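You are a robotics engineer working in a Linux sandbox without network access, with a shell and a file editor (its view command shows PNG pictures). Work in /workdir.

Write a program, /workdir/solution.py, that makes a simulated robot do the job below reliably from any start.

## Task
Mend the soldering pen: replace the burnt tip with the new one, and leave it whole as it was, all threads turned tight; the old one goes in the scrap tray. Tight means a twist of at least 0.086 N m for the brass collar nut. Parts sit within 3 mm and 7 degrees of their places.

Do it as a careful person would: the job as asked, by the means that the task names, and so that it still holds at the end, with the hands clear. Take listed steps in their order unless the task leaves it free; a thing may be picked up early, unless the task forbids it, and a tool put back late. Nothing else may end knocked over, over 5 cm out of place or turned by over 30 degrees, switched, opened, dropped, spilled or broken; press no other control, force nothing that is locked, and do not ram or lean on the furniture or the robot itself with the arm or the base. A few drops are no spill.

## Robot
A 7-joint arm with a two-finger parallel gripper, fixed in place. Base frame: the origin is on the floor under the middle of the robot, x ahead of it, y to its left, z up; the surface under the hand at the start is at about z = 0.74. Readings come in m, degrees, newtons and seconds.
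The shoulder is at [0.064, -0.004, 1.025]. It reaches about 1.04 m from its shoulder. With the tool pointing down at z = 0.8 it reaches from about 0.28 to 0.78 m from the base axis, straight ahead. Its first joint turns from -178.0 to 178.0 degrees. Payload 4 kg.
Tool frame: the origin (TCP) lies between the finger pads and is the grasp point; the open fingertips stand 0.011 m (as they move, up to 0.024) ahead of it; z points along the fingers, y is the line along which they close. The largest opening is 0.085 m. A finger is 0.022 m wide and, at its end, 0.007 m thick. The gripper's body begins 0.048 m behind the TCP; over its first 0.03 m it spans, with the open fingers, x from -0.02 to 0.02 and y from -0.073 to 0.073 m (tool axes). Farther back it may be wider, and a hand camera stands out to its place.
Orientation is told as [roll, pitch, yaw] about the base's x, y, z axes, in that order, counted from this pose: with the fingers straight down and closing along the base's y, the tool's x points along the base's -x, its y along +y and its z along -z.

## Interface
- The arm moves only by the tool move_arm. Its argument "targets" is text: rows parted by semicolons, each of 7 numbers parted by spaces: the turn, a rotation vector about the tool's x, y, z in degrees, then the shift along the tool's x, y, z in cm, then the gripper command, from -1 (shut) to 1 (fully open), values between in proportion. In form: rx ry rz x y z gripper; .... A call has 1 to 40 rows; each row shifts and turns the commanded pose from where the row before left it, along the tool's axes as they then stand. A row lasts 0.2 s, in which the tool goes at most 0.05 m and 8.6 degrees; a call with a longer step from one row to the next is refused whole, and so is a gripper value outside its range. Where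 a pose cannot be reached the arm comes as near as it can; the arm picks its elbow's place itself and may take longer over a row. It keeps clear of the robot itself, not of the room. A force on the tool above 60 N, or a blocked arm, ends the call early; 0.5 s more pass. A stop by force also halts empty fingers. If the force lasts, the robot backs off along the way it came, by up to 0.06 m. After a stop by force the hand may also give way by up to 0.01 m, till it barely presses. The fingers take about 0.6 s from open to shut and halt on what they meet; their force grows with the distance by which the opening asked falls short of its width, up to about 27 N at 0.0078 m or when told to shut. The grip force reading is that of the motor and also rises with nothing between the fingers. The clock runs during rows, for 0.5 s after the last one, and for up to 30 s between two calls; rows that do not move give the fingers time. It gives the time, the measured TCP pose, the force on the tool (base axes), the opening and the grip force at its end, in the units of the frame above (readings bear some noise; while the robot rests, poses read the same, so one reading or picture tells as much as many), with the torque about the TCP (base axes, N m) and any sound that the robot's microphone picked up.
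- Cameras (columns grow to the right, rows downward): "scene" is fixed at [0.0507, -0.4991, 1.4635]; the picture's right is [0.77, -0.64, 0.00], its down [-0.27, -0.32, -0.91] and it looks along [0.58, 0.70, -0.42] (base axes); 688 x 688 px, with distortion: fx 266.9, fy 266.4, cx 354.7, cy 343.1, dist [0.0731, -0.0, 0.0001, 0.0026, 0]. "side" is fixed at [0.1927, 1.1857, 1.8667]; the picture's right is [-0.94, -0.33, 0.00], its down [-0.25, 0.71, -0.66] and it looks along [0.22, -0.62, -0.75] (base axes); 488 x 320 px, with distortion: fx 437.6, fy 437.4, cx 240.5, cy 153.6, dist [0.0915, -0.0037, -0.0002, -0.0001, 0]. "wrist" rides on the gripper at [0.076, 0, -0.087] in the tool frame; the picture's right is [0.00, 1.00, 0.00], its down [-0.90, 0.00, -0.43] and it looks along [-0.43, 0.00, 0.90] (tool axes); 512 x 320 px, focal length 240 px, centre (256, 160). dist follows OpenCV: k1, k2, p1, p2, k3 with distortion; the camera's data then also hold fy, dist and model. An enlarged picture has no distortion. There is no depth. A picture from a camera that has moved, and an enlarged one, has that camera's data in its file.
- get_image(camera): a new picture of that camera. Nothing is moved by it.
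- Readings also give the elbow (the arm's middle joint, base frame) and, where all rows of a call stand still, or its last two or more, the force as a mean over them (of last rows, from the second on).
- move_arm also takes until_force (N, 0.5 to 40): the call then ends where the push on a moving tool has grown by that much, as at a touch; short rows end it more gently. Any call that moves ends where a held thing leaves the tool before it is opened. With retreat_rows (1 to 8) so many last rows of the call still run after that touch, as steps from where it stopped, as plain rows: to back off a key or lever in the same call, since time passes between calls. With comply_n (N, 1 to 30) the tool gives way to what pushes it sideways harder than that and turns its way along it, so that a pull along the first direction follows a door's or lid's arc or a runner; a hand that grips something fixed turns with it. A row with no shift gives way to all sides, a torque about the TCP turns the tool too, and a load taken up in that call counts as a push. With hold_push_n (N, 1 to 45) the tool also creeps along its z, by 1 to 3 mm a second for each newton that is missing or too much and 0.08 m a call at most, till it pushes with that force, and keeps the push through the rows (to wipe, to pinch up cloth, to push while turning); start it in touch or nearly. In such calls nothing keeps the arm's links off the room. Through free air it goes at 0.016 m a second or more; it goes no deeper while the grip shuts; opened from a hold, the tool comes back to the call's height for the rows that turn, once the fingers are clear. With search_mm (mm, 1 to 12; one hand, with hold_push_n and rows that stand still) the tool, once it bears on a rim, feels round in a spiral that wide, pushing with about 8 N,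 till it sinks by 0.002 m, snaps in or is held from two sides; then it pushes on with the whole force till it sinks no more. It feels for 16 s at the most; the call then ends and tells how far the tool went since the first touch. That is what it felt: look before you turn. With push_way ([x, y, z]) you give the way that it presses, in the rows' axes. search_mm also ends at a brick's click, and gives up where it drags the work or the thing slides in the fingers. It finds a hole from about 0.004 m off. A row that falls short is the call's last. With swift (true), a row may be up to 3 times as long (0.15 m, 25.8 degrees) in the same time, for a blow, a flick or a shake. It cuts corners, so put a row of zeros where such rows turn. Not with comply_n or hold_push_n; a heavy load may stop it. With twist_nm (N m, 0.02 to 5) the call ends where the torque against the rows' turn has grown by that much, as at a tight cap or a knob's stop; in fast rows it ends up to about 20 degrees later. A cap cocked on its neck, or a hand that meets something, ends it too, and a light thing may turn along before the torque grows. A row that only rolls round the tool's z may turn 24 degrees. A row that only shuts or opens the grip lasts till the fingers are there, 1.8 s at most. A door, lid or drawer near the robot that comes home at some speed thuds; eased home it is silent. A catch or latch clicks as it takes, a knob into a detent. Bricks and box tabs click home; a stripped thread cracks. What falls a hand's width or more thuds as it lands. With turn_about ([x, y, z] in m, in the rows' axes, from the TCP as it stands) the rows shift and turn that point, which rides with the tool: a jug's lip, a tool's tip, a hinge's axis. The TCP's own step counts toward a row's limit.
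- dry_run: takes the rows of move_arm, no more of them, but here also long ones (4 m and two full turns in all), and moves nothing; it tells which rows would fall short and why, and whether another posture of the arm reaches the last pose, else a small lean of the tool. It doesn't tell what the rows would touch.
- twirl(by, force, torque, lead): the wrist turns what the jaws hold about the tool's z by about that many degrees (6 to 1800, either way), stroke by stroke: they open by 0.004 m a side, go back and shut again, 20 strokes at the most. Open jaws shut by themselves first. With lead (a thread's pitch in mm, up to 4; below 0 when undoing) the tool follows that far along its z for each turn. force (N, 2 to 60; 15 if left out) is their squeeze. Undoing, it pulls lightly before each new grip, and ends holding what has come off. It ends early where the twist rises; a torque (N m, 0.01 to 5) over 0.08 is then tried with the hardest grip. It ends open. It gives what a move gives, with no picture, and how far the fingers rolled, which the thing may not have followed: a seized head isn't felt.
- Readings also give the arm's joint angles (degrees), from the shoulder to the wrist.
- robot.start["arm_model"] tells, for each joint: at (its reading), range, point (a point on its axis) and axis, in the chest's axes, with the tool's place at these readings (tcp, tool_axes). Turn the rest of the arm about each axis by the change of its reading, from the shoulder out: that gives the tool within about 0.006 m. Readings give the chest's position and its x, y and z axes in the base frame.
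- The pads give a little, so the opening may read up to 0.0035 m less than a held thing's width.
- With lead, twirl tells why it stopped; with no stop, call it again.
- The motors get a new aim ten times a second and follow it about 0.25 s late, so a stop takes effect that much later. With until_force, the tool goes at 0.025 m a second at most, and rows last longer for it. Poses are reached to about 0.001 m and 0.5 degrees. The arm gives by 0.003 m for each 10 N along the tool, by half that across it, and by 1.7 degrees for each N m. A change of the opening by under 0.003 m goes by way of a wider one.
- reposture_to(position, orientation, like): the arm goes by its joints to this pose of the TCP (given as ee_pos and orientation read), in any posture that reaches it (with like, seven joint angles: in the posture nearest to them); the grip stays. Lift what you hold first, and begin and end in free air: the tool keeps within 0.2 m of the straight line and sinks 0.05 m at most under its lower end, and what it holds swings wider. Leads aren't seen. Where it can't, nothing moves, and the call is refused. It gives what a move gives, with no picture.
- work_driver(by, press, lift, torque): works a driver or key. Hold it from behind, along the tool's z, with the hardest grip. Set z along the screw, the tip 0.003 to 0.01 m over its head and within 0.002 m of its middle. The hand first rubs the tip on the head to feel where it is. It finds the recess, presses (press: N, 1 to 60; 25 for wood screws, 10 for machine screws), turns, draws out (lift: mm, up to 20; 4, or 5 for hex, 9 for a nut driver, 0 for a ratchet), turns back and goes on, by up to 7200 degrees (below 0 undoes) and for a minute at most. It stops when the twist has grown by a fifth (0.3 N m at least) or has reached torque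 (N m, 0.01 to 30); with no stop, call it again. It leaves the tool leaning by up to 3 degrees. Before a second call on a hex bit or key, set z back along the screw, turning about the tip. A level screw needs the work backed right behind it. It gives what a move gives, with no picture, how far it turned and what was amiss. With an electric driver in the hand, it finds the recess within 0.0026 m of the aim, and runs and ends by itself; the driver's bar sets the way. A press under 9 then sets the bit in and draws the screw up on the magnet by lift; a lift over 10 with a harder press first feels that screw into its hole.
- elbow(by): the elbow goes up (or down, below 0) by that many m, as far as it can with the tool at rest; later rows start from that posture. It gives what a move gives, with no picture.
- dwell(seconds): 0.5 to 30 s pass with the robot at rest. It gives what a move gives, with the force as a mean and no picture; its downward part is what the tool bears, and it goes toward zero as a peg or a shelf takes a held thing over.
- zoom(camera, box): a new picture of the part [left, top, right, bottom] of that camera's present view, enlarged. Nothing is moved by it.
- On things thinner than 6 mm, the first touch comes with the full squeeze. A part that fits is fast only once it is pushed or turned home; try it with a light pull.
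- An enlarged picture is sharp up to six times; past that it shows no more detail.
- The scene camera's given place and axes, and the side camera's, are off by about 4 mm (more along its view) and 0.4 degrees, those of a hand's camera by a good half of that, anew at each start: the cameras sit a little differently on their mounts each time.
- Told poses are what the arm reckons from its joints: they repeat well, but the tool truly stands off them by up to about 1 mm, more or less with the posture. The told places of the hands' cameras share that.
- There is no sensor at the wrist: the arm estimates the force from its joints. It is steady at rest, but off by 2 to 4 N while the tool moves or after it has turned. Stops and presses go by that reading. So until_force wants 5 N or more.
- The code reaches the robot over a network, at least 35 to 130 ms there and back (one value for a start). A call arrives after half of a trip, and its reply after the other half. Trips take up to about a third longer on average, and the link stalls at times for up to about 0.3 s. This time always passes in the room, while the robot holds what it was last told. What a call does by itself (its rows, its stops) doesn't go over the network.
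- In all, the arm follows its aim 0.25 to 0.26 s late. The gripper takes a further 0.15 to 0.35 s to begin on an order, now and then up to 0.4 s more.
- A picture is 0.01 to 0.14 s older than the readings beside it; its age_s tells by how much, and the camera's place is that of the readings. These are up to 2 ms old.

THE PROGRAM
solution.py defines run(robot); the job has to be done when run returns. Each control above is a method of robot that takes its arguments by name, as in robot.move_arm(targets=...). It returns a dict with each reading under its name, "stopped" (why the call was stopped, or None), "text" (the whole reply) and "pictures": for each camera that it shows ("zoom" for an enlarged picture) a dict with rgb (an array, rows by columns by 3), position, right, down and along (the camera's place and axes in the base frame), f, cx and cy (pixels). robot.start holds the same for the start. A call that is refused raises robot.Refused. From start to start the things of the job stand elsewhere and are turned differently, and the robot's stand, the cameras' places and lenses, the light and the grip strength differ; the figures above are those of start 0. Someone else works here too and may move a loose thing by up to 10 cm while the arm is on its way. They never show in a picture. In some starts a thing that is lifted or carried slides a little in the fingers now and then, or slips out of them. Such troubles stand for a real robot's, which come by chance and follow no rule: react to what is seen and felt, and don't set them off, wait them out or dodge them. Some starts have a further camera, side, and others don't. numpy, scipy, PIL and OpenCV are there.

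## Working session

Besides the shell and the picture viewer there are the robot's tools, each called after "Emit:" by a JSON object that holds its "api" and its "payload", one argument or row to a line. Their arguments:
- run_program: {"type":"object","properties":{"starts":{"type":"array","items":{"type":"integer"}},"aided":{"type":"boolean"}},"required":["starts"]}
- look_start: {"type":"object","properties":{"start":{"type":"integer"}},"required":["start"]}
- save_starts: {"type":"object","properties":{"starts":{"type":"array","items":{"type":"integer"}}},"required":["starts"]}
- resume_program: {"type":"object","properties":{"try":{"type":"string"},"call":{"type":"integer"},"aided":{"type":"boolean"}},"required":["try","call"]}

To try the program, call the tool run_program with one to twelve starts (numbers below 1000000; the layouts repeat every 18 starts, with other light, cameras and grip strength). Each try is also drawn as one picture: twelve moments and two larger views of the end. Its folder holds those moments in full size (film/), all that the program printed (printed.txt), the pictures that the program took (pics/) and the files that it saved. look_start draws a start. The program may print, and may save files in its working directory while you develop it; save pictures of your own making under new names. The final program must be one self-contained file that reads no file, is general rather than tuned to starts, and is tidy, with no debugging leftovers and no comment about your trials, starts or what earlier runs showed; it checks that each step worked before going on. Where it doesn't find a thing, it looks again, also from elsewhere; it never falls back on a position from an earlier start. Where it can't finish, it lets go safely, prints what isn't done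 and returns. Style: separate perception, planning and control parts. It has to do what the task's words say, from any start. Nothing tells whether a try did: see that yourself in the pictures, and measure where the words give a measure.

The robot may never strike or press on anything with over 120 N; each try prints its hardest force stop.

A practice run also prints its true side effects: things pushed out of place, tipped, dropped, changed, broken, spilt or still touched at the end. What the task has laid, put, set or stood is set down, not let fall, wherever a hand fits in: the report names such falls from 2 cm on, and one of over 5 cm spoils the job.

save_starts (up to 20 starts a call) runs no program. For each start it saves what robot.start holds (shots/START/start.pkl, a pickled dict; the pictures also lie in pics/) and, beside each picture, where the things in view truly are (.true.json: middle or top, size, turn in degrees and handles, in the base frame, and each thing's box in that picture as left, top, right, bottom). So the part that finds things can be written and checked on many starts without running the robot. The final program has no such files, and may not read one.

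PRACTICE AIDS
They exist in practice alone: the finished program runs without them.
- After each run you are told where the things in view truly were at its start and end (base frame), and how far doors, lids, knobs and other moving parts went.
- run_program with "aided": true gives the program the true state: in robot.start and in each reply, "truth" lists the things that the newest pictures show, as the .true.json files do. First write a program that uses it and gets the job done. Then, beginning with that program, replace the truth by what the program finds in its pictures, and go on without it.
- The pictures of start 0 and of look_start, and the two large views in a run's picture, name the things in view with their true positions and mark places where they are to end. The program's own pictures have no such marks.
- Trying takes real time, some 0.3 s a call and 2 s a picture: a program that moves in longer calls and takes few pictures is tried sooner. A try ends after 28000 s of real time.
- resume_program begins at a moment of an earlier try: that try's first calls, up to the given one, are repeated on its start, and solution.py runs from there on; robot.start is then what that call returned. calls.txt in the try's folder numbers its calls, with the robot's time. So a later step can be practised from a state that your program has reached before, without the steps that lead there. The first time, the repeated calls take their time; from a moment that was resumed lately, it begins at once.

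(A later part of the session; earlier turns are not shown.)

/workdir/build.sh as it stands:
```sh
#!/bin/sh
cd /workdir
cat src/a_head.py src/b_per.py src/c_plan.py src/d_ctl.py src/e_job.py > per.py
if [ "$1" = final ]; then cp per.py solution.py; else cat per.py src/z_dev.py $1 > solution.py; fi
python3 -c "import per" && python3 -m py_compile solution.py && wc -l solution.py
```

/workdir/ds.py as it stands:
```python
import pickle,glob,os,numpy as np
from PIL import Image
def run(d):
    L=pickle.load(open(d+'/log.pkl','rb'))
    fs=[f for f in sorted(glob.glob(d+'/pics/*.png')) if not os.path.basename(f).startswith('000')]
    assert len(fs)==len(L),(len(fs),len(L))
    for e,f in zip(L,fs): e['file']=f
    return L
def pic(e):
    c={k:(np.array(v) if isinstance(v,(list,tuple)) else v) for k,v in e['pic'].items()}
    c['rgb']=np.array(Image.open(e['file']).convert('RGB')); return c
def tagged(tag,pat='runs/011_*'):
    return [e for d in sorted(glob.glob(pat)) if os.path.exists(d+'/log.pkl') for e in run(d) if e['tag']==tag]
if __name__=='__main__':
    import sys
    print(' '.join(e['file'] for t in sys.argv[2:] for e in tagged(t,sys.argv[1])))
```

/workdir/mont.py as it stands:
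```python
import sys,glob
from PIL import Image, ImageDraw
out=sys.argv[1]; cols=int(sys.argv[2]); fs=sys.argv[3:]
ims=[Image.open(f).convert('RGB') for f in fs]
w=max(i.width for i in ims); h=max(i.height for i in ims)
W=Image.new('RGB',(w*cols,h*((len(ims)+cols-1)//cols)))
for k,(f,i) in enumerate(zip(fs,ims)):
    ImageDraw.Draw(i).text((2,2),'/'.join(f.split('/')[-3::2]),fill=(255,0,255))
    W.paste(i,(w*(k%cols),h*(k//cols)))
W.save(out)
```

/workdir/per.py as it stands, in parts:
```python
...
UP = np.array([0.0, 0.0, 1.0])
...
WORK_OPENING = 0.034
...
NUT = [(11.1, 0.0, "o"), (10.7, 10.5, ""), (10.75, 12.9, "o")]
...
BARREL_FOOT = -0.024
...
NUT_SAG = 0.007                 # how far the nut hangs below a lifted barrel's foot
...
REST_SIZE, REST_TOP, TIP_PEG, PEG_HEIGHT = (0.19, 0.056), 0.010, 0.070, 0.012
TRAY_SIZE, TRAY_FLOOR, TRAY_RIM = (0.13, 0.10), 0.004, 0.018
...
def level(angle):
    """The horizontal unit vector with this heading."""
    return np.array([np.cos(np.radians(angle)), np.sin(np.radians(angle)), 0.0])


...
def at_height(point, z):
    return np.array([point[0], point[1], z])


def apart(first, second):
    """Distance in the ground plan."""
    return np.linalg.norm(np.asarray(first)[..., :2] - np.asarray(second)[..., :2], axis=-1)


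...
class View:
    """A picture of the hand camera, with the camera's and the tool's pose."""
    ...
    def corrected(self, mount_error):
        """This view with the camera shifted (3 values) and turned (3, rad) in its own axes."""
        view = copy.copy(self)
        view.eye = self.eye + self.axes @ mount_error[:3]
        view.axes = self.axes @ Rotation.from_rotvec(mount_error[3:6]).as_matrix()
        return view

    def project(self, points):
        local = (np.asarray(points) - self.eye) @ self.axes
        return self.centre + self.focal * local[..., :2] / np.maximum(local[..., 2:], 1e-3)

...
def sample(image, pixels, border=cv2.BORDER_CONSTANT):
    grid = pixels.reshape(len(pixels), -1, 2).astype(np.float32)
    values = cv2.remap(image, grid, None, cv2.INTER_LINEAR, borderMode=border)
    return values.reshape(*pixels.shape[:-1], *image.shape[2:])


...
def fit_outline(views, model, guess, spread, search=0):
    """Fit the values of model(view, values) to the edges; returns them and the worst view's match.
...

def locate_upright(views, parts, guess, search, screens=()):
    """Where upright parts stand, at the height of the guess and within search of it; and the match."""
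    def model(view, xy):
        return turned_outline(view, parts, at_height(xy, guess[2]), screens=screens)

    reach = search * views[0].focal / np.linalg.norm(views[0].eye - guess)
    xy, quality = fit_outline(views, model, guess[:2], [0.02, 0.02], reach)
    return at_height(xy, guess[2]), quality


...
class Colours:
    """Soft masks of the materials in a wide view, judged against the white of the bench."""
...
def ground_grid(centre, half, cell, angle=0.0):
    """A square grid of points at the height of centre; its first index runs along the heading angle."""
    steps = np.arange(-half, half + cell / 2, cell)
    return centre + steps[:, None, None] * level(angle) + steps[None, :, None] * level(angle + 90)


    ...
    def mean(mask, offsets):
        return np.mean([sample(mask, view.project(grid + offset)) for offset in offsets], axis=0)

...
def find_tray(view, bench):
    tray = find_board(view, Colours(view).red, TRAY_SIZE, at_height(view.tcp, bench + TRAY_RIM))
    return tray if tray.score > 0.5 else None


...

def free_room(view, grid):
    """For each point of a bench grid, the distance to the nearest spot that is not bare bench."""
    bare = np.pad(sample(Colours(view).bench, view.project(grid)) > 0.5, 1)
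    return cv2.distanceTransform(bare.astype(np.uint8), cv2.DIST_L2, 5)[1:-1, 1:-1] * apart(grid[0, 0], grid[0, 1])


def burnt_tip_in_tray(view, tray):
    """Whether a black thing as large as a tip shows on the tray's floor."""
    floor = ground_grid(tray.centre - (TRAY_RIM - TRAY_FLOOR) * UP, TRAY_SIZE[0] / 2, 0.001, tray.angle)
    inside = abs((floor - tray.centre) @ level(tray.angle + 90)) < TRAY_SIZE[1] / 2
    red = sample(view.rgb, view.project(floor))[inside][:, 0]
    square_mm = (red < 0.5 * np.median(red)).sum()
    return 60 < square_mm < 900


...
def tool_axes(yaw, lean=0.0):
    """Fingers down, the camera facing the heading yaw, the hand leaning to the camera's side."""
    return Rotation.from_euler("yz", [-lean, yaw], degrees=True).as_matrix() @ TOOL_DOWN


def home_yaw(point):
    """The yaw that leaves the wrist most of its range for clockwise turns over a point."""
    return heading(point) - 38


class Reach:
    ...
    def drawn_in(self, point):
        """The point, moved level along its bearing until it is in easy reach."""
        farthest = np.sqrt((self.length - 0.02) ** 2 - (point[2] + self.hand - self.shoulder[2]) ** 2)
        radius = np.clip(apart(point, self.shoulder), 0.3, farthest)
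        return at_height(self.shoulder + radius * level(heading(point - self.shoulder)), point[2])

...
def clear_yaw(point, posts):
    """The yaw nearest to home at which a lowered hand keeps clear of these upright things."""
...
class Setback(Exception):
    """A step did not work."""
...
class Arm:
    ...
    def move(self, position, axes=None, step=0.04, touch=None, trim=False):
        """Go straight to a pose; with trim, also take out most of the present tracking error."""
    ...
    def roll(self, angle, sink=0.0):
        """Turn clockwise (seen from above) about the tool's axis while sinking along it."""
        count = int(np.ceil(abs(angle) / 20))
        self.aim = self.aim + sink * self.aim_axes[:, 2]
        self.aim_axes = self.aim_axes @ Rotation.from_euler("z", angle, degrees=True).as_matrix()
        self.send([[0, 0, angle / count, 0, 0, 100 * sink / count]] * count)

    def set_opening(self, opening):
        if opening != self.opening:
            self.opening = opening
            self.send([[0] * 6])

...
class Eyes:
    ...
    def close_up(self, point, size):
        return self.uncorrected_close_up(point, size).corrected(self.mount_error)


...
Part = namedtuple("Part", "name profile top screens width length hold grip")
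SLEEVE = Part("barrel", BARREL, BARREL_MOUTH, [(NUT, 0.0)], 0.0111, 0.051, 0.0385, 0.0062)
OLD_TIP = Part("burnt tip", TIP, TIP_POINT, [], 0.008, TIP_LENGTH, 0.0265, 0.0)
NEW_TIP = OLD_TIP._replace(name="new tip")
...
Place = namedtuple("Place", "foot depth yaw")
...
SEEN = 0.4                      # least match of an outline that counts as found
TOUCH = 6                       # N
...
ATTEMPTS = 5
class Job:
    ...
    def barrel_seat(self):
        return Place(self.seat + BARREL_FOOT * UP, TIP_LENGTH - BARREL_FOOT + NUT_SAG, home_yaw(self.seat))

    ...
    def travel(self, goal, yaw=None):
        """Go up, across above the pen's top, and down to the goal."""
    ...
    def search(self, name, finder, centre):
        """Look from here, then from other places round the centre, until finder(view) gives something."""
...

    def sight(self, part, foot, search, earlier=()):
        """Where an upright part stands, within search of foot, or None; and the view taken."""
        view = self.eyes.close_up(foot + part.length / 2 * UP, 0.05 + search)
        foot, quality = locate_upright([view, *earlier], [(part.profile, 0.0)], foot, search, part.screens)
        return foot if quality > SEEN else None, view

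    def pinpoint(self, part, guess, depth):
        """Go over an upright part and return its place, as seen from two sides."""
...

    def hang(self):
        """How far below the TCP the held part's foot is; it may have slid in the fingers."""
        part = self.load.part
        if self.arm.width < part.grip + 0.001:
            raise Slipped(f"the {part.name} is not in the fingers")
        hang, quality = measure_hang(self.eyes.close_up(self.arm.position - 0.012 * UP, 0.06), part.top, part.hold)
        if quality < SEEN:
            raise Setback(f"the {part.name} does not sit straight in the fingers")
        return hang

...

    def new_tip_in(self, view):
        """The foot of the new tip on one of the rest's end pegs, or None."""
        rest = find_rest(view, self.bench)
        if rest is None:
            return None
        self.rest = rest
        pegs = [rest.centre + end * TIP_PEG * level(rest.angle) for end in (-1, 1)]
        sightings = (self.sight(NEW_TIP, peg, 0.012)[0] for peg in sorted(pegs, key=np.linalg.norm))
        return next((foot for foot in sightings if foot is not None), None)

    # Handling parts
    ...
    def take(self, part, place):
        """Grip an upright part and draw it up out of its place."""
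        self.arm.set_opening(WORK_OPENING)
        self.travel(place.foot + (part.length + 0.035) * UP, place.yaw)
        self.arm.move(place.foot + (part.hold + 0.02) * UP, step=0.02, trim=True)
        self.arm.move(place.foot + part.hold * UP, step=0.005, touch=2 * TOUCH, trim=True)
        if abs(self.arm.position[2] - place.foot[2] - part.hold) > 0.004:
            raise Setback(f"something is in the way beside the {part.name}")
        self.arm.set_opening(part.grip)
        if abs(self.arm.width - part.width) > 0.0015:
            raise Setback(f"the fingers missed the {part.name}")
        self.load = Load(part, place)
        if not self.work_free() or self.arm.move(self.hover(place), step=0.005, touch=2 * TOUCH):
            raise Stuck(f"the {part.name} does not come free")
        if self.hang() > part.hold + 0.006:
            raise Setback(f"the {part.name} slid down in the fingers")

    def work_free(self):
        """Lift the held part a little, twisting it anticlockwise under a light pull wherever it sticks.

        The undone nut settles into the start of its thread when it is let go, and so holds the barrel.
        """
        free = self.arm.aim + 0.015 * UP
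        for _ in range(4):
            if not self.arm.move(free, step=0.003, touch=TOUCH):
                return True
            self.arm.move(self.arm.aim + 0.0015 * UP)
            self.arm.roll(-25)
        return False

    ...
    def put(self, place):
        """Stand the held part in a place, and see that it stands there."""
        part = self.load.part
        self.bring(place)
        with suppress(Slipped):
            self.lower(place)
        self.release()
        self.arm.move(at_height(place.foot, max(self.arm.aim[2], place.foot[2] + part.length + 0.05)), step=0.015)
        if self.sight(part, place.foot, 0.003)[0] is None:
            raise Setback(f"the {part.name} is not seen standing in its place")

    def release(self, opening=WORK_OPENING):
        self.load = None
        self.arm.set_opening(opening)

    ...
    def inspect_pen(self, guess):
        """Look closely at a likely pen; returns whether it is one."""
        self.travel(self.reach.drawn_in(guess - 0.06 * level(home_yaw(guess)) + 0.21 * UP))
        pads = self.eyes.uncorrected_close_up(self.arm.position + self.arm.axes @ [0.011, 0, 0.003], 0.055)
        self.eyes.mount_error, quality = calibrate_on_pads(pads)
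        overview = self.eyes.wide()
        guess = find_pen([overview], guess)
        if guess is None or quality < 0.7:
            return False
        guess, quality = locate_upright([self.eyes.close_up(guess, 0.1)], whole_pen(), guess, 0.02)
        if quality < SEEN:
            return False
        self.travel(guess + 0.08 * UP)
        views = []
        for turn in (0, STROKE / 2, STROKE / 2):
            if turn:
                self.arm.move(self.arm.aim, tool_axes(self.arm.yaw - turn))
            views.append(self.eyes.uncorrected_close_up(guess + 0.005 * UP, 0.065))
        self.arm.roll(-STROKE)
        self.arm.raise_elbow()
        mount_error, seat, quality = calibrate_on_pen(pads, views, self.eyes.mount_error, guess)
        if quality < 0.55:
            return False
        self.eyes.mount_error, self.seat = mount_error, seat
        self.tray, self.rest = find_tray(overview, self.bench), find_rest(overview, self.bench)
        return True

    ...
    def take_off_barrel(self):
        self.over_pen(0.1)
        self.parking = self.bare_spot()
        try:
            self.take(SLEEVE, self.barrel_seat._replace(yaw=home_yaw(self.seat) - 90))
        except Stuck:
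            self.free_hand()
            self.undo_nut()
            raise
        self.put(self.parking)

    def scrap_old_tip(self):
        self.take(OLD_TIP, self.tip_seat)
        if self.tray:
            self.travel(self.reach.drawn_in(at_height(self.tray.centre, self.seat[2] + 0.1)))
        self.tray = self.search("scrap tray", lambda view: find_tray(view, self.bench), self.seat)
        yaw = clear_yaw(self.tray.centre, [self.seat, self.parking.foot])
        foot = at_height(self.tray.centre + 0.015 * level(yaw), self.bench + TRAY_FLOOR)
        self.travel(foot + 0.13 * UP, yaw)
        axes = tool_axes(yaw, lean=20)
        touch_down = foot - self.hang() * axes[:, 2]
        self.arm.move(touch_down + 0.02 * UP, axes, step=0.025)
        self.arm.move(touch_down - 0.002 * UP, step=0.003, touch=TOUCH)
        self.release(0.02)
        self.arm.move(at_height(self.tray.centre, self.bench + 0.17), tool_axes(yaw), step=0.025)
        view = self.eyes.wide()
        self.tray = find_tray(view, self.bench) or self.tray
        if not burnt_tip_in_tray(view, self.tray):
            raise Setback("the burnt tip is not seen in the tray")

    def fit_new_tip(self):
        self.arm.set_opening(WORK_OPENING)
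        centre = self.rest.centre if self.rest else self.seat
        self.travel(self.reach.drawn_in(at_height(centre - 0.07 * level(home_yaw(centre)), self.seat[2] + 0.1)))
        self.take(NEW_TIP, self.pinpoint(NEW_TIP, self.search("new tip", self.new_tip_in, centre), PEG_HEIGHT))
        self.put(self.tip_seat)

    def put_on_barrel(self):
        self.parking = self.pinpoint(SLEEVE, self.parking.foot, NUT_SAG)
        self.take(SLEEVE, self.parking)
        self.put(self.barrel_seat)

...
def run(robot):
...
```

```bash
cd /workdir && cat > st.py <<'E'
import re,sys,glob
for d in sorted(glob.glob(sys.argv[1])):
    L=open(d+'/log.txt').read().split('\n'); out=[]; cur=None
    for l in L:
        if l.startswith('## take '):
            cur=[l[8:14],[],[]]; out.append(cur)
        elif l.startswith(('## tighten_nut','## undo_nut')): cur=None
        elif cur is not None:
            m=re.search(r' w (\S+) (\S+)',l)
            if m and float(m[1])<0.015:
                w=round(float(m[1])*1e4)
                if not cur[1] or cur[1][-1]!=w: cur[1].append(w)
                if 'stopped in' in l: cur[2].append('T')
            m=re.search(r'measure_hang \(\((.*?)\), \(?(.*?)\)',l)
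            if m: cur[2].append('%.1f/%.1f'%(float(m[1])*1e3,float(m[2])))
    print(d[5:]); 
    for c in out: print('    ',c[0],c[1],*c[2])
E
python3 st.py 'runs/019*'
```

```text
019_start14
     barrel [111] T 37.4/0.9 37.5/0.9 37.5/0.9 T 37.5/0.9
     burnt  [81] 25.9/0.8 25.9/0.8 T
     new ti [78] 27.1/0.9 27.1/0.9 27.1/0.9 T 27.1/0.9
     barrel [111] 38.6/0.9 38.6/0.9 38.6/0.9 T 38.5/0.6
019_start15
     barrel [112] T 39.0/0.8 39.0/0.9 38.9/0.9 T 37.4/0.9
     burnt  [80] 25.8/0.8 25.9/0.8 T
     new ti [80] 25.0/0.9 25.0/0.9 25.0/0.9 T 24.9/0.9
     barrel [109, 104] 38.9/0.8 39.0/0.9 39.0/0.9 T 36.4/0.6
019_start16
     barrel [112, 103] 49.4/0.9 49.4/0.9 T 49.4/0.6
     barrel [103] T 39.6/0.9 39.6/0.9 39.6/0.9 T 39.3/0.9
     burnt  [77] 25.9/0.8 25.9/0.8 T
     new ti [77] 27.1/0.7 26.0/0.9 26.0/0.9 T 25.9/1.0
     barrel [103] 39.2/0.9 39.1/0.9 39.1/0.9 T 39.0/0.7
019_start18
     barrel [112, 104] T 38.8/0.9 38.8/0.9 38.8/0.9 T 38.7/0.9
     burnt  [80] 27.5/0.8 27.5/0.8 T
     new ti [77] 26.4/1.0 24.7/0.9 24.7/0.8 T 25.8/0.7
     barrel [104] 38.2/0.9 38.2/0.9 38.2/0.9 T 38.1/0.6
019_start19
     barrel [112] T 39.2/0.9 39.2/0.9 39.2/0.9 T 39.1/0.9
     burnt  [80] 27.0/0.8 27.0/0.8 T
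     new ti [76] 26.8/0.9 26.8/0.9 26.8/0.9 T 26.7/0.9
     barrel [112] 38.7/0.9 38.7/0.9 38.7/0.9 T 38.6/0.6
019_start20
     barrel [112] T 38.0/0.9 38.0/0.9 38.0/0.9 T 37.8/0.9
     burnt  [75] 26.4/0.8 26.4/0.9 T
     new ti [75] 27.3/0.9 25.4/0.8 25.4/0.9 T 25.4/0.9
     barrel [112] 39.2/0.9 39.3/0.9 39.2/0.9 39.2/0.6 37.5/0.7 T 36.2/0.7
019_start21
     barrel [113, 103] T T 54.9/0.7 T 54.9/0.6
     barrel [103] T 37.4/0.9 37.4/0.9 37.3/1.0 T 36.2/0.9
     burnt  [76] 27.2/0.8 27.2/0.8 T
     new ti [76] 26.5/0.8 25.4/0.8 25.4/0.8 T 25.3/0.8
     barrel [103] 38.2/0.9 38.3/0.9 38.3/0.9 T 38.2/0.6
019_start23
     barrel [113] T 37.8/0.9 37.9/0.9 37.9/0.9 T 37.8/0.9
     burnt  [79] 25.7/0.8 25.8/0.8 T
     new ti [79] 26.2/0.8 26.2/0.9 26.1/0.9 T 26.1/1.0
     barrel [113] 38.9/0.9 38.9/1.0 39.0/0.9 T 38.7/0.6
019_start24
     barrel [111] T 38.7/0.9 38.7/0.9 38.7/0.9 T 38.4/0.9
     burnt  [81] 27.5/0.8 27.6/0.8
     new ti [78] 27.4/1.0 27.4/0.9 27.4/0.9 T 27.3/1.0
     barrel [111] 39.6/0.9 39.6/0.9 39.6/0.9 T 39.5/0.6
019_start26
     barrel [112] T 38.9/0.9 38.9/0.9 38.9/0.9 T 38.8/0.9
     burnt  [81] 27.2/0.8 27.0/0.8 T
     new ti [81] 26.6/0.9 26.5/0.8 26.6/0.9 T 26.5/0.9
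     barrel [112] 38.9/0.9 38.9/0.9 38.9/0.9 T 38.7/0.7
019_start31
     barrel [111] T 38.3/0.9 38.3/0.9 38.3/0.9 T 38.0/0.9
     burnt  [81] 26.3/0.8 26.3/0.8 T
     new ti [75] 25.7/0.8 25.7/0.9 25.7/0.9 T 25.7/0.8
     barrel [111] 38.2/0.9 38.1/0.9 38.1/0.9 T 37.8/0.6
019_start4
     barrel [112] T 38.6/0.9 38.6/0.9 38.6/0.9 T 38.5/0.9
     burnt  [76] 27.2/0.8 27.3/0.8 T
     new ti [80] 27.0/1.0 27.0/0.9 27.0/0.8 T 27.0/0.8
     barrel [112] 39.1/0.9 39.0/0.9 39.0/0.9 T 38.9/0.6
```

```bash
cd /workdir && for s in 0 7 17; do grep -n "!! take Slipped" -B4 -A3 runs/016_start$s/log.txt | cut -c1-330; echo; done; ls runs/019_start21; grep -n "" runs/019_start21/calls.txt | sed -n 108,114p | cut -c1-250; python3 st.py 'runs/016*' | grep -v "burnt\|new ti"
```

```text
123-98 move 169.8 [0.5009, 0.4499, 0.9346] [-0.2, 0.1, 3.9] F [-2.0, 1.7, 0.4] 0.01 w 0.0335 0.0 [-20, 15, 131]    
124-99 move 171.2 [0.5001, 0.4508, 0.915] [-0.2, 0.1, 3.9] F [1.7, -0.2, -1.6] 0.04 w 0.0335 0.1 [-20, 16, 130] 12   
125-100 move 172.9 [0.4998, 0.4507, 0.9155] [0.0, -0.2, 3.9] F [3.2, -0.4, 1.2] -0.11 w 0.0111 14.1 [-20, 16, 130]     | old ([0.5, 0.45, 0.922], -90.0, 1)
126-101 move 175.8 [0.5002, 0.4511, 0.9655] [0.1, -0.2, 4.0] F [0.3, -0.3, -1.5] 0.05 w 0.0051 0.1 [-20, 15, 131] 12 stopped in row 12: the held thing left the tool; the command   | bar ([0.5, 0.45, 0.902], -107.0, 0) | nut ([0.5, 0.45, 0.881], -28.0, 0) | old ([0.5, 0.449, 0.922], -91.0, 0)
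127:!! take Slipped('the part slipped out of the fingers')
128-!! take_off_barrel Slipped('the part slipped out of the fingers')
129-## free_hand 
130-102 move 177.2 [0.5003, 0.4512, 0.9669] [0.2, -0.4, 3.9] F [-1.6, -1.5, -2.3] 0.06 w 0.0343 0.0 [-20, 15, 131]    

123-98 move 162.0 [0.5499, 0.2495, 0.9344] [0.0, 0.0, -13.3] F [0.3, -0.6, 1.6] -0.04 w 0.0341 0.0 [-24, 16, 128]    
124-99 move 163.6 [0.5504, 0.2496, 0.9141] [-0.1, 0.1, -13.8] F [0.1, 0.0, -0.2] 0.05 w 0.0341 0.0 [-23, 16, 127] 12   
125-100 move 164.9 [0.5504, 0.2496, 0.9143] [0.0, 0.1, -13.8] F [0.4, 0.2, -0.4] 0.02 w 0.0103 12.3 [-23, 16, 127]     | bar ([0.549, 0.25, 0.902], -81.0, 0)
126-101 move 167.8 [0.5516, 0.2507, 0.9678] [0.2, -0.2, -13.8] F [-0.4, 0.3, -1.3] 0.03 w 0.0065 0.1 [-24, 16, 128] 12 stopped in row 12: the held thing left the tool; the command   | bar ([0.55, 0.25, 0.902], -80.0, 0) | nut ([0.55, 0.25, 0.881], 104.0, 0) | old ([0.55, 0.25, 0.922], -89.0, 0)
127:!! take Slipped('the part slipped out of the fingers')
128-!! take_off_barrel Slipped('the part slipped out of the fingers')
129-## free_hand 
130-102 move 168.9 [0.5515, 0.2505, 0.9674] [0.1, -0.2, -13.8] F [0.1, 0.6, -1.3] -0.03 w 0.0343 0.1 [-24, 16, 128]    

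123-98 move 162.3 [0.451, 0.3007, 0.9349] [-0.1, -0.1, -4.1] F [1.4, 0.0, 0.7] -0.04 w 0.0343 0.0 [-2, 1, 137]    
124-99 move 164.0 [0.4501, 0.3004, 0.9139] [0.2, -0.1, -4.5] F [-0.5, 0.7, 0.5] 0.0 w 0.0343 0.0 [-1, 1, 138] 12   
125-100 move 165.7 [0.4502, 0.3002, 0.9134] [0.3, -0.1, -4.1] F [-1.2, 0.4, -0.1] 0.02 w 0.0112 11.5 [-1, 1, 138]    
126-101 move 168.4 [0.451, 0.3006, 0.9622] [0.5, -0.3, -4.2] F [0.7, -0.2, -0.8] 0.1 w 0.0056 0.0 [-2, 1, 138] 12 stopped in row 12: the held thing left the tool; the command   | bar ([0.451, 0.3, 0.902], -99.0, 0) | nut ([0.45, 0.3, 0.881], 141.0, 0)
127:!! take Slipped('the part slipped out of the fingers')
128-!! take_off_barrel Slipped('the part slipped out of the fingers')
129-## free_hand 
130-102 move 169.6 [0.4508, 0.2997, 0.962] [0.5, -0.3, -4.1] F [0.5, 0.1, -1.3] 0.06 w 0.0348 0.0 [-2, 1, 138]    

calls.txt
film
film.png
log.pkl
log.txt
pics
printed.txt
solution.py
108:108 174.1 s move_arm
109:109 174.9 s move_arm
110:110 176.0 s move_arm
111:111 177.3 s move_arm
112:112 178.8 s move_arm
113:113 179.9 s dwell
114:114 180.1 s zoom
016_start0
     barrel [111, 51] T
     barrel [105] T 64.0/0.6 T 62.6/0.6
     barrel [105] 38.1/0.9 38.1/0.9 38.1/0.9 T 37.3/0.9
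     barrel [105] 38.1/0.9 38.1/0.9 38.1/0.9 T 38.2/0.7
016_start1
     barrel [108] T 38.6/0.7 T 38.7/0.6
     barrel [108] T 36.3/0.7 T 36.3/0.7
     barrel [108] T 37.5/0.7 T 37.5/0.7
     barrel [108] T 38.5/0.6 T 38.3/0.6
     barrel [104] 37.6/0.9 37.6/0.9 37.6/0.9 T 37.4/0.9
     barrel [104] 37.8/0.9 37.8/0.9 37.8/0.9 T 37.5/0.6
016_start10
     barrel [112] T 39.4/0.8 T 39.4/0.7
     barrel [112] 40.3/0.9 40.3/0.9 40.3/0.9 T 40.2/0.9
     barrel [112] 39.1/0.9 39.1/0.9 39.1/0.9 T 39.0/0.6
016_start11
     barrel [111, 105] 41.2/0.9 41.2/0.9 41.2/0.9 T 41.2/0.9
     barrel [105] 37.9/0.9 38.0/0.9 37.9/0.9 T 37.6/0.6
016_start12
     barrel [112] 37.5/0.9 37.5/0.9 37.5/0.9 T 37.5/0.9
     barrel [112] 38.4/0.9 38.4/0.9 38.4/0.9 T 38.3/0.6
016_start13
     barrel [112] 39.0/0.9 39.0/0.9 39.0/0.9 T 38.9/0.9
     barrel [112] 38.6/0.9 38.6/0.9 38.6/0.9 T 38.3/0.6
016_start17
     barrel [112, 56] T
     barrel [112] 40.8/0.9 40.8/0.9 40.8/0.9 T 39.5/0.9
     barrel [112] 38.5/0.9 38.6/0.9 38.6/0.9 T 38.0/0.6
016_start2
     barrel [110, 106] T 38.8/0.8 T 38.9/0.6
     barrel [106] T 40.2/0.7 T 40.1/0.6
     barrel [106, 103] 40.2/0.9 40.2/0.9 40.2/0.9 T 39.8/0.9
     barrel [103] 38.0/0.9 38.1/0.9 38.1/0.9 T 37.8/0.6
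016_start3
     barrel [104] 38.5/0.9 38.5/0.9 38.5/0.9 T 38.6/0.9
     barrel [104] 37.9/1.0 37.9/0.9 37.9/0.9 T 37.8/0.7
016_start4
     barrel [112] T 38.7/0.7 T 38.3/0.7
     barrel [112] T 39.4/0.7 T 39.3/0.7
     barrel [112] T 38.7/0.7 T 38.7/0.7
     barrel [112] T 39.7/0.7 T 39.3/0.7
     barrel [112, 108] T 39.2/0.7 T 39.2/0.7
016_start7
     barrel [103, 65] T
     barrel [103] T 64.8/0.7 T 64.6/0.6
     barrel [103] 38.8/0.9 38.8/0.9 38.8/0.9 T 38.8/0.9
     barrel [103] 38.0/0.8 38.0/0.9 38.0/0.9 T 38.1/0.6
016_start9
     barrel [112, 104] T 39.8/0.7 T 39.7/0.6
     barrel [108] 38.2/0.9 38.2/0.9 38.2/0.9 T 38.1/0.9
     barrel [104] 38.1/0.9 38.1/0.9 38.1/0.9 T 38.3/0.6
```

```bash
cd /workdir && python3 mont.py /tmp/m.png 3 $(python3 ds.py 'runs/019_*' scrap_old_tip/search)
```

```text
(no output)
```

View /tmp/m.png

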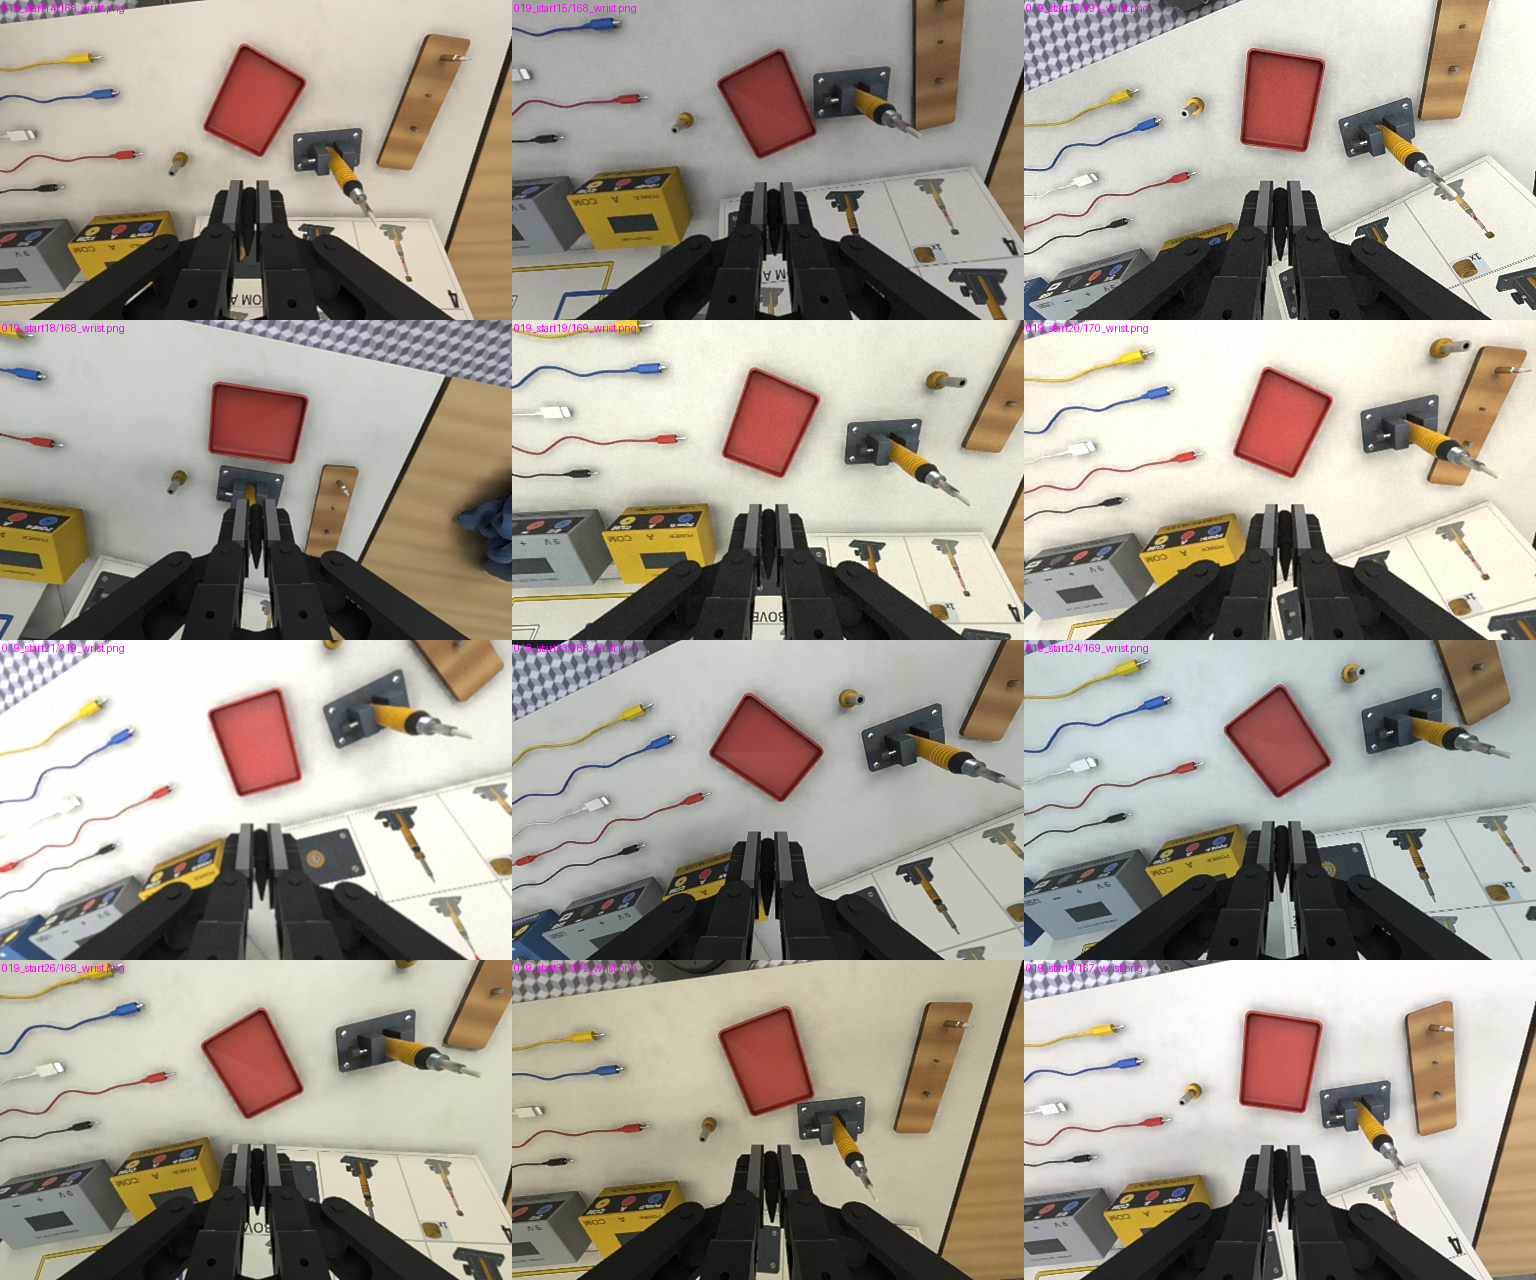

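```bash
cd /workdir && cat > ed.py <<'E'
def sub(f,a,b):
    f='src/'+{'a':'a_head','b':'b_per','c':'c_plan','d':'d_ctl','e':'e_job','z':'z_dev'}[f]+'.py'
    s=open(f).read(); assert s.count(a)==1,(f,a,s.count(a)); open(f,'w').write(s.replace(a,b))
E
python3 - <<'E'
from ed import sub
sub('b','''def locate_upright(views, parts, guess, search, screens=()):''','''def locate_upright(view, parts, guess, search, screens=()):''')
sub('b','''    reach = search * views[0].focal / np.linalg.norm(views[0].eye - guess)
    xy, quality = fit_outline(views, model,''','''    reach = search * view.focal / np.linalg.norm(view.eye - guess)
    xy, quality = fit_outline([view], model,''')
sub('b','''def free_room(view, grid):''','''def find_brass_spots(view, near):
    """The few bench points round near that look most like the nut, the likeliest first."""
    grid = ground_grid(near, 0.15, 0.002)
    plan = sample(Colours(view).yellow, view.project(grid + NUT_SAG * UP))
    spot = cv2.GaussianBlur(plan, (0, 0), 3) - cv2.GaussianBlur(plan, (0, 0), 8)
    peaks = (spot == cv2.dilate(spot, np.ones((15, 15)))) & (spot > 0.15)
    return grid[peaks][np.argsort(-spot[peaks])[:4]]


def free_room(view, grid):''')
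sub('e','''locate_upright([self.eyes.close_up(guess, 0.1)], whole''','''locate_upright(self.eyes.close_up(guess, 0.1), whole''')
s=open('src/e_job.py').read()
a=s.index('    def sight(self'); b=s.index('    def hang(self')
s=s[:a]+'''    def sight(self, part, feet, search):
        """The foot of an upright part that stands within search of one of these feet, or None."""
        for guess in feet:
            view = self.eyes.close_up(guess + part.length / 2 * UP, 0.05 + search)
            foot, quality = locate_upright(view, [(part.profile, 0.0)], guess, search, part.screens)
            if quality > SEEN:
                return foot
        return None

    def locate(self, part, finder, centre, depth):
        """Find an upright part round a centre, and return its place as seen from right above it."""
        self.arm.set_opening(WORK_OPENING)
        self.travel(self.reach.drawn_in(at_height(centre - 0.07 * level(home_yaw(centre)), self.seat[2] + 0.1)))
        foot = self.search(part.name, finder, centre)
        yaw = clear_yaw(foot, [self.seat])
        for height, search in ((0.055, 0.012), (0.035, 0.002)):
            self.travel(foot + (part.length + height) * UP, yaw)
            foot = self.sight(part, [foot], search)
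            if foot is None:
                raise Setback(f"the {part.name} no longer stands where it was seen")
        return Place(foot, depth, yaw)

'''+s[b:]
open('src/e_job.py','w').write(s)
sub('e','''        sightings = (self.sight(NEW_TIP, peg, 0.012)[0] for peg in sorted(pegs, key=np.linalg.norm))
        return next((foot for foot in sightings if foot is not None), None)
''','''        return self.sight(NEW_TIP, sorted(pegs, key=np.linalg.norm), 0.012)

    def barrel_in(self, view):
        """The foot of the barrel on or round its parking place, or None."""
        return self.sight(SLEEVE, [self.parking.foot, *find_brass_spots(view, self.parking.foot)], 0.012)
''')
sub('e','''self.sight(part, place.foot, 0.003)[0] is None''','''self.sight(part, [place.foot], 0.003) is None''')
sub('e','''        self.arm.set_opening(WORK_OPENING)
        centre = self.rest.centre if self.rest else self.seat
        self.travel(self.reach.drawn_in(at_height(centre - 0.07 * level(home_yaw(centre)), self.seat[2] + 0.1)))
        self.take(NEW_TIP, self.pinpoint(NEW_TIP, self.search("new tip", self.new_tip_in, centre), PEG_HEIGHT))
''','''        centre = self.rest.centre if self.rest else self.seat
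        self.take(NEW_TIP, self.locate(NEW_TIP, self.new_tip_in, centre, PEG_HEIGHT))
''')
sub('e','''self.pinpoint(SLEEVE, self.parking.foot, NUT_SAG)''','''self.locate(SLEEVE, self.barrel_in, self.parking.foot, NUT_SAG)''')
sub('e','''self.barrel_seat._replace(yaw=home_yaw(self.seat) - 90))''','''self.barrel_seat)''')
sub('e','''TIP_LENGTH - BARREL_FOOT + NUT_SAG, home_yaw(self.seat))''','''TIP_LENGTH - BARREL_FOOT + NUT_SAG, home_yaw(self.seat) - 90)''')
sub('e','''[(NUT, 0.0)], 0.0111,''','''[(NUT, 0.0)], 0.0103,''')
sub('e','''        self.arm.set_opening(part.grip)
        if abs(self.arm.width - part.width) > 0.0015:
            raise Setback(f"the fingers missed the {part.name}")
        self.load''','''        self.grip(part)
        self.load''')
sub('e','''    def work_free(self):''','''    def grip(self, part):
        """Shut the fingers on a part; a grip that reads wide bears on edges and is renewed a little turned."""
        self.arm.set_opening(part.grip)
        if self.arm.width > part.width + 0.0005:
            self.arm.set_opening(part.width + 0.008)
            self.arm.roll(22)
            self.arm.set_opening(part.grip)
        if abs(self.arm.width - part.width) > 0.0015:
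            raise Setback(f"the fingers missed the {part.name}")

    def work_free(self):''')
s=open('src/e_job.py').read()
a=s.index('    def scrap_old_tip(self'); b=s.index('    def fit_new_tip(self')
s=s[:a]+'''    def scrap_old_tip(self):
        self.take(OLD_TIP, self.tip_seat)
        place = self.come_over_tray()
        self.lay(place)
        self.arm.move(at_height(self.tray.centre, self.bench + 0.17), tool_axes(place.yaw), step=0.025)
        self.search("burnt tip in the tray", lambda view: find_scrapped_tip(view, self.bench), self.tray.centre)

'''+s[b:]
open('src/e_job.py','w').write(s)
sub('e','''    def release(self, opening''','''    def lay(self, place):
        """Set the held part down leaning, so that it tips onto its side as the fingers open."""
        axes = tool_axes(place.yaw, lean=20)
        touch_down = place.foot - self.hang() * axes[:, 2]
        self.arm.move(touch_down + 0.02 * UP, axes, step=0.025)
        self.arm.move(touch_down - 0.002 * UP, step=0.003, touch=TOUCH)
        self.release(0.02)

    def release(self, opening''')
sub('e','''    def new_tip_in(self, view):''','''    def come_over_tray(self):
        """Go low over the scrap tray, following it if it is moved; returns a place on its floor."""
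        def look():
            return self.search("scrap tray", lambda view: find_tray(view, self.bench), self.seat)

        self.tray = self.tray or look()
        self.travel(self.reach.drawn_in(at_height(self.tray.centre, self.seat[2] + 0.1)))
        for _ in range(ATTEMPTS):
            self.tray = look()
            yaw = clear_yaw(self.tray.centre, [self.seat, self.parking.foot])
            foot = at_height(self.tray.centre + 0.015 * level(yaw), self.bench + TRAY_FLOOR)
            if np.linalg.norm(foot + 0.15 * UP - self.arm.aim) < 0.015:
                return Place(foot, TRAY_RIM, yaw)
            self.travel(foot + 0.15 * UP, yaw)
        raise Setback("the scrap tray is not seen under the hand")

    def new_tip_in(self, view):''')
s=open('src/b_per.py').read()
a=s.index('def burnt_tip_in_tray')
s=s[:a]+'''def find_scrapped_tip(view, bench):
    """The middle of a black thing as large as a tip on the tray's floor, or None."""
    tray = find_tray(view, bench)
    if tray is None:
        return None
    floor = ground_grid(at_height(tray.centre, bench + TRAY_FLOOR), TRAY_SIZE[0] / 2, 0.001, tray.angle)
    inside = abs((floor - tray.centre) @ level(tray.angle + 90)) < TRAY_SIZE[1] / 2
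    red = sample(view.rgb, view.project(floor))[..., 0]
    black = inside & (red < 0.5 * np.median(red[inside]))
    return floor[black].mean(0) if 60 < black.sum() < 900 else None


'''
open('src/b_per.py','w').write(s)
sub('z','burnt_tip_in_tray','find_scrapped_tip find_brass_spots')
E
./build.sh; cat > t5.py <<'E'
import sys,re,glob
from per import *
import ds
np.set_printoptions(precision=1,suppress=True,linewidth=200)
def mount(d):
    t=open(d+'/log.txt').read()
    m=re.findall(r'calibrate_on_pen \(\(\[(.*?)\]',t)[-1]
    return np.array([float(x) for x in m.split(',')])
def cnt(view,bench=0.74):
    tray = find_tray(view, bench)
    if tray is None: return None
    floor = ground_grid(at_height(tray.centre, bench + TRAY_FLOOR), TRAY_SIZE[0] / 2, 0.001, tray.angle)
    inside = abs((floor - tray.centre) @ level(tray.angle + 90)) < TRAY_SIZE[1] / 2
    red = sample(view.rgb, view.project(floor))[..., 0]
    return round(float(tray.score),2),[int((inside & (red < k * np.median(red[inside]))).sum()) for k in (.5,.4,.33)]
if __name__=='__main__':
  for d in sorted(glob.glob(sys.argv[1])):
    me=mount(d); o=[d[5:]]
    for e in ds.run(d):
        if e['tag']=='scrap_old_tip/search':
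            v=View(ds.pic(e)).corrected(me); t=at_height(e['T']['bar'][0],0.74)
            o+=[apart(find_brass_spots(v,t+[0.05,-0.07,0]),t)*1000,'empty',cnt(v)]
        if e['tag']=='scrap_old_tip':
            o+=['full',cnt(View(ds.pic(e)).corrected(me))]
    print(*o)
E
python3 t5.py 'runs/01[69]_*'
```

```text
1129 solution.py
016_start0 [  4.5 197.2 240.8 246.2] empty (0.96, [153, 10, 0]) full (0.96, [490, 51, 0])
016_start1 [124.  105.3   4.5] empty (0.95, [150, 5, 0]) full (0.95, [438, 172, 6])
016_start10 [146.7 114.5   4.5 123.4] empty (0.95, [49, 2, 0]) full (0.94, [351, 126, 0])
016_start11 [194.2 132.4   4.  209.7] empty (0.95, [104, 12, 0]) full (0.94, [376, 165, 4])
016_start12 [107.3   4. ] empty (0.95, [85, 0, 0]) full (0.95, [351, 178, 6])
016_start13 [144.9 190.9 233.5   7.2] empty (0.95, [246, 7, 0]) full (0.94, [554, 248, 33])
016_start17 [103.8] empty (0.95, [79, 4, 0]) full (0.94, [369, 167, 7])
016_start2 [106.3 122.1   8.2] empty (0.95, [117, 15, 0]) full (0.94, [417, 212, 12])
016_start3 [131.1   4.5] empty (0.95, [88, 18, 3]) full (0.95, [393, 234, 21])
016_start4
016_start7 [154.5 136.  264.9] empty (0.94, [117, 11, 0]) full (0.94, [369, 94, 4])
016_start9 [203.  236.9 216.9   6.3] empty (0.94, [150, 3, 0]) full (0.94, [481, 127, 0])
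019_start14 [206.5 196.9 149.7 123.4] empty (0.95, [86, 6, 0]) full (0.95, [334, 160, 1])
019_start15 [ 95.7   5.7 173.2 221. ] empty (0.95, [99, 4, 0]) full (0.94, [379, 167, 3])
019_start16 [103.8   4.5] empty (0.95, [217, 36, 3]) full (0.94, [456, 162, 13])
019_start18 [199.  240.8   4.5 246.1] empty (0.96, [133, 13, 0]) full (0.96, [419, 98, 0])
019_start19 [120.3 105.6   6. ] empty (0.95, [76, 1, 0]) full (0.94, [331, 109, 1])
019_start20 [105.8 122.1   4.5] empty (0.95, [75, 1, 0]) full (0.94, [353, 135, 0])
019_start21 [133.7 115.1   4.5] empty (0.94, [41, 2, 0]) full (0.93, [265, 66, 0])
019_start23 [128.1   4. ] empty (0.96, [71, 7, 0]) full (0.95, [428, 211, 3])
019_start24 [121.9   4.  285.5] empty (0.95, [69, 0, 0]) full (0.94, [363, 174, 0])
019_start26 [116.2 106.9   7.2] empty (0.94, [83, 5, 0]) full (0.94, [351, 146, 1])
019_start31 [  6.3 200.8 226.5 144.9] empty (0.95, [37, 0, 0]) full (0.93, [304, 155, 4])
019_start4 [169.  226.3 203.3   7.2] empty (0.94, [58, 7, 0]) full (0.94, [315, 122, 0])
```

```bash
cd /workdir && python3 mont.py /tmp/m.png 3 $(python3 ds.py 'runs/019_start[12][48]' scrap_old_tip) $(python3 ds.py 'runs/019_start21' scrap_old_tip) $(python3 ds.py 'runs/016_start[07]' scrap_old_tip) $(python3 ds.py 'runs/016_start*7' scrap_old_tip/search)
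```

```text
(no output)
```

View /tmp/m.png

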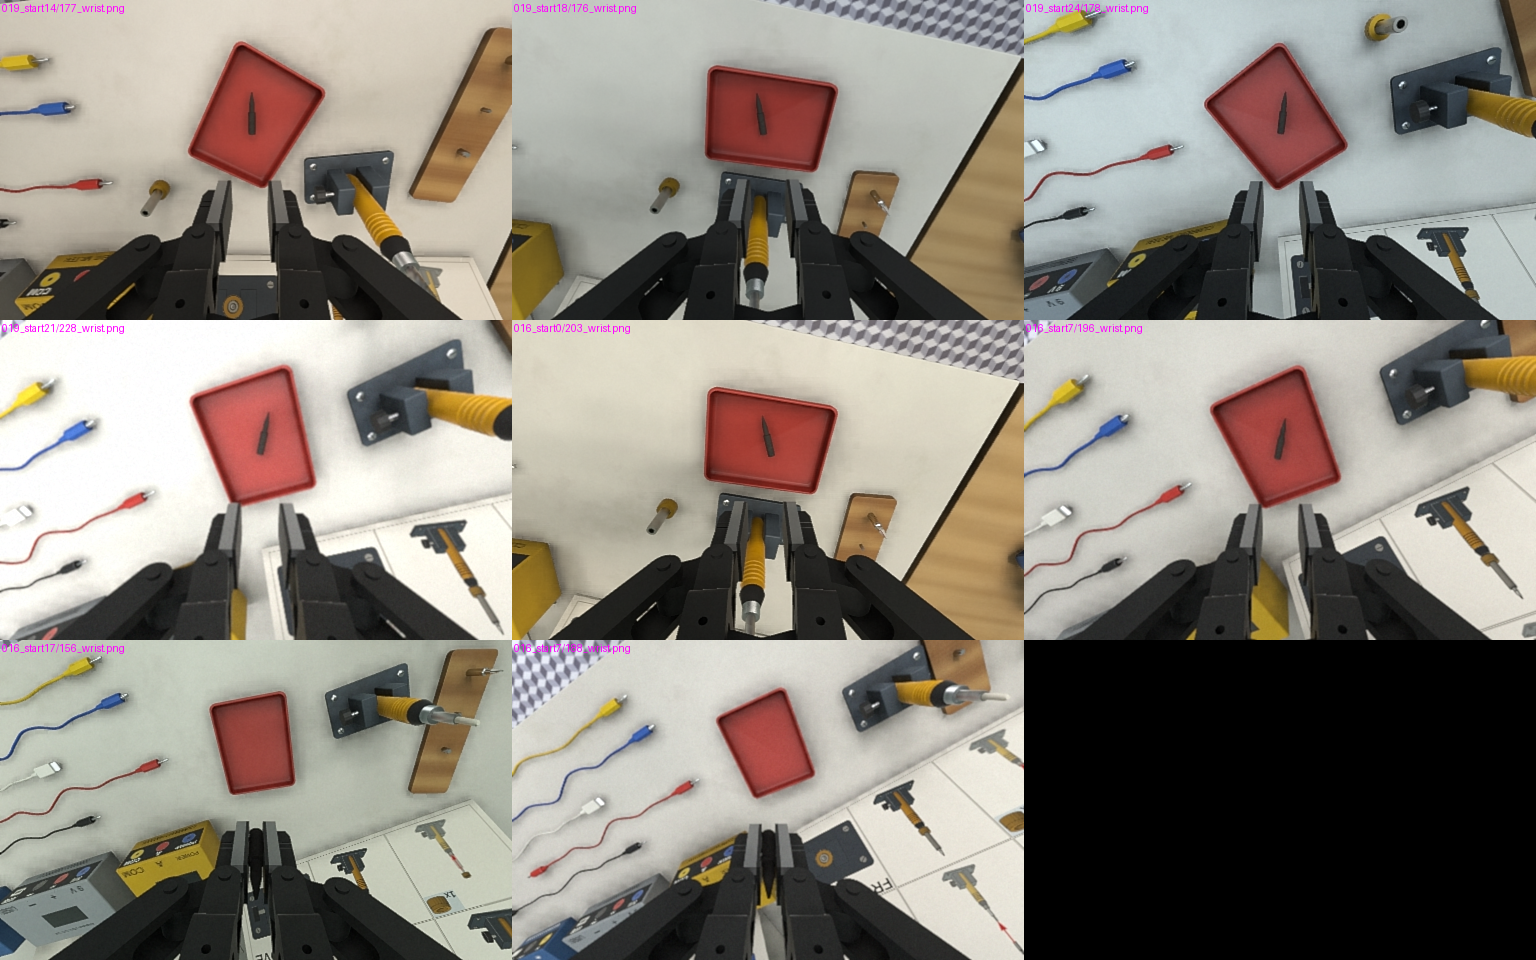

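```bash
cd /workdir && python3 - <<'E'
from ed import sub
sub('b','''    red = sample(view.rgb, view.project(floor))[..., 0]
    black = inside & (red < 0.5 * np.median(red[inside]))
''','''    black = inside & (sample(Colours(view).dark, view.project(floor)) > 0.5)
''')
sub('b','''    grid = ground_grid(near, 0.15, 0.002)
    plan = sample(Colours(view).yellow, view.project(grid + NUT_SAG * UP))
    spot = cv2.GaussianBlur(plan, (0, 0), 3) - cv2.GaussianBlur(plan, (0, 0), 8)
''','''    colours, grid = Colours(view), ground_grid(near, 0.15, 0.002)
    plan = sample(np.maximum(colours.yellow, colours.wood), view.project(grid + NUT_SAG * UP))
    spot = cv2.GaussianBlur(plan, (0, 0), 3) - 3 * cv2.GaussianBlur(plan, (0, 0), 12)
''')
s=open('t5.py').read()
s=s.replace("red = sample(view.rgb, view.project(floor))[..., 0]","red = sample(Colours(view).dark, view.project(floor))").replace("(red < k * np.median(red[inside]))).sum()) for k in (.5,.4,.33)","(red > k)).sum()) for k in (.2,.5,.8)")
open('t5.py','w').write(s)
E
./build.sh; python3 t5.py 'runs/01[69]_*'
```

```text
1128 solution.py
016_start0 [2.8] empty (0.96, [0, 0, 0]) full (0.96, [161, 119, 88])
016_start1 [  2.8 121.9] empty (0.95, [0, 0, 0]) full (0.95, [168, 131, 94])
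016_start10 [2.8] empty (0.95, [0, 0, 0]) full (0.94, [155, 118, 102])
016_start11 [  2.  130.9] empty (0.95, [0, 0, 0]) full (0.94, [170, 135, 97])
016_start12 [2.] empty (0.95, [0, 0, 0]) full (0.95, [165, 128, 88])
016_start13 [4.5] empty (0.95, [0, 0, 0]) full (0.94, [202, 165, 123])
016_start17 [] empty (0.95, [0, 0, 0]) full (0.94, [173, 134, 99])
016_start2 [6.3] empty (0.95, [0, 0, 0]) full (0.94, [169, 129, 94])
016_start3 [4.5] empty (0.95, [0, 0, 0]) full (0.95, [175, 134, 101])
016_start4
016_start7 [145.2] empty (0.94, [1, 0, 0]) full (0.94, [163, 122, 86])
016_start9 [4.] empty (0.94, [0, 0, 0]) full (0.94, [161, 128, 90])
019_start14 [  2.8 215.4] empty (0.95, [0, 0, 0]) full (0.95, [150, 119, 80])
019_start15 [2.8] empty (0.95, [5, 0, 0]) full (0.94, [160, 125, 91])
019_start16 [  2.  100.2] empty (0.95, [0, 0, 0]) full (0.94, [180, 143, 112])
019_start18 [2.] empty (0.96, [0, 0, 0]) full (0.96, [168, 130, 97])
019_start19 [4.] empty (0.95, [0, 0, 0]) full (0.94, [181, 135, 98])
019_start20 [4.5] empty (0.95, [0, 0, 0]) full (0.94, [160, 120, 85])
019_start21 [5.7] empty (0.94, [0, 0, 0]) full (0.93, [158, 116, 76])
019_start23 [  2.  128.1] empty (0.96, [0, 0, 0]) full (0.95, [183, 146, 115])
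019_start24 [121.9   2.  286.8] empty (0.95, [0, 0, 0]) full (0.94, [197, 155, 116])
019_start26 [7.2] empty (0.94, [0, 0, 0]) full (0.94, [163, 124, 89])
019_start31 [4.5] empty (0.95, [0, 0, 0]) full (0.93, [159, 125, 87])
019_start4 [  4.5 133.2 205.9] empty (0.94, [0, 0, 0]) full (0.94, [178, 137, 100])
```

```bash
cd /workdir && python3 - <<'E'
from ed import sub
sub('b','view.project(floor)) > 0.5)','view.project(floor)) > 0.2)')
sub('b','if 60 < black.sum() < 900','if 40 < black.sum() < 600')
E
./build.sh
```

```text
1128 solution.py
```

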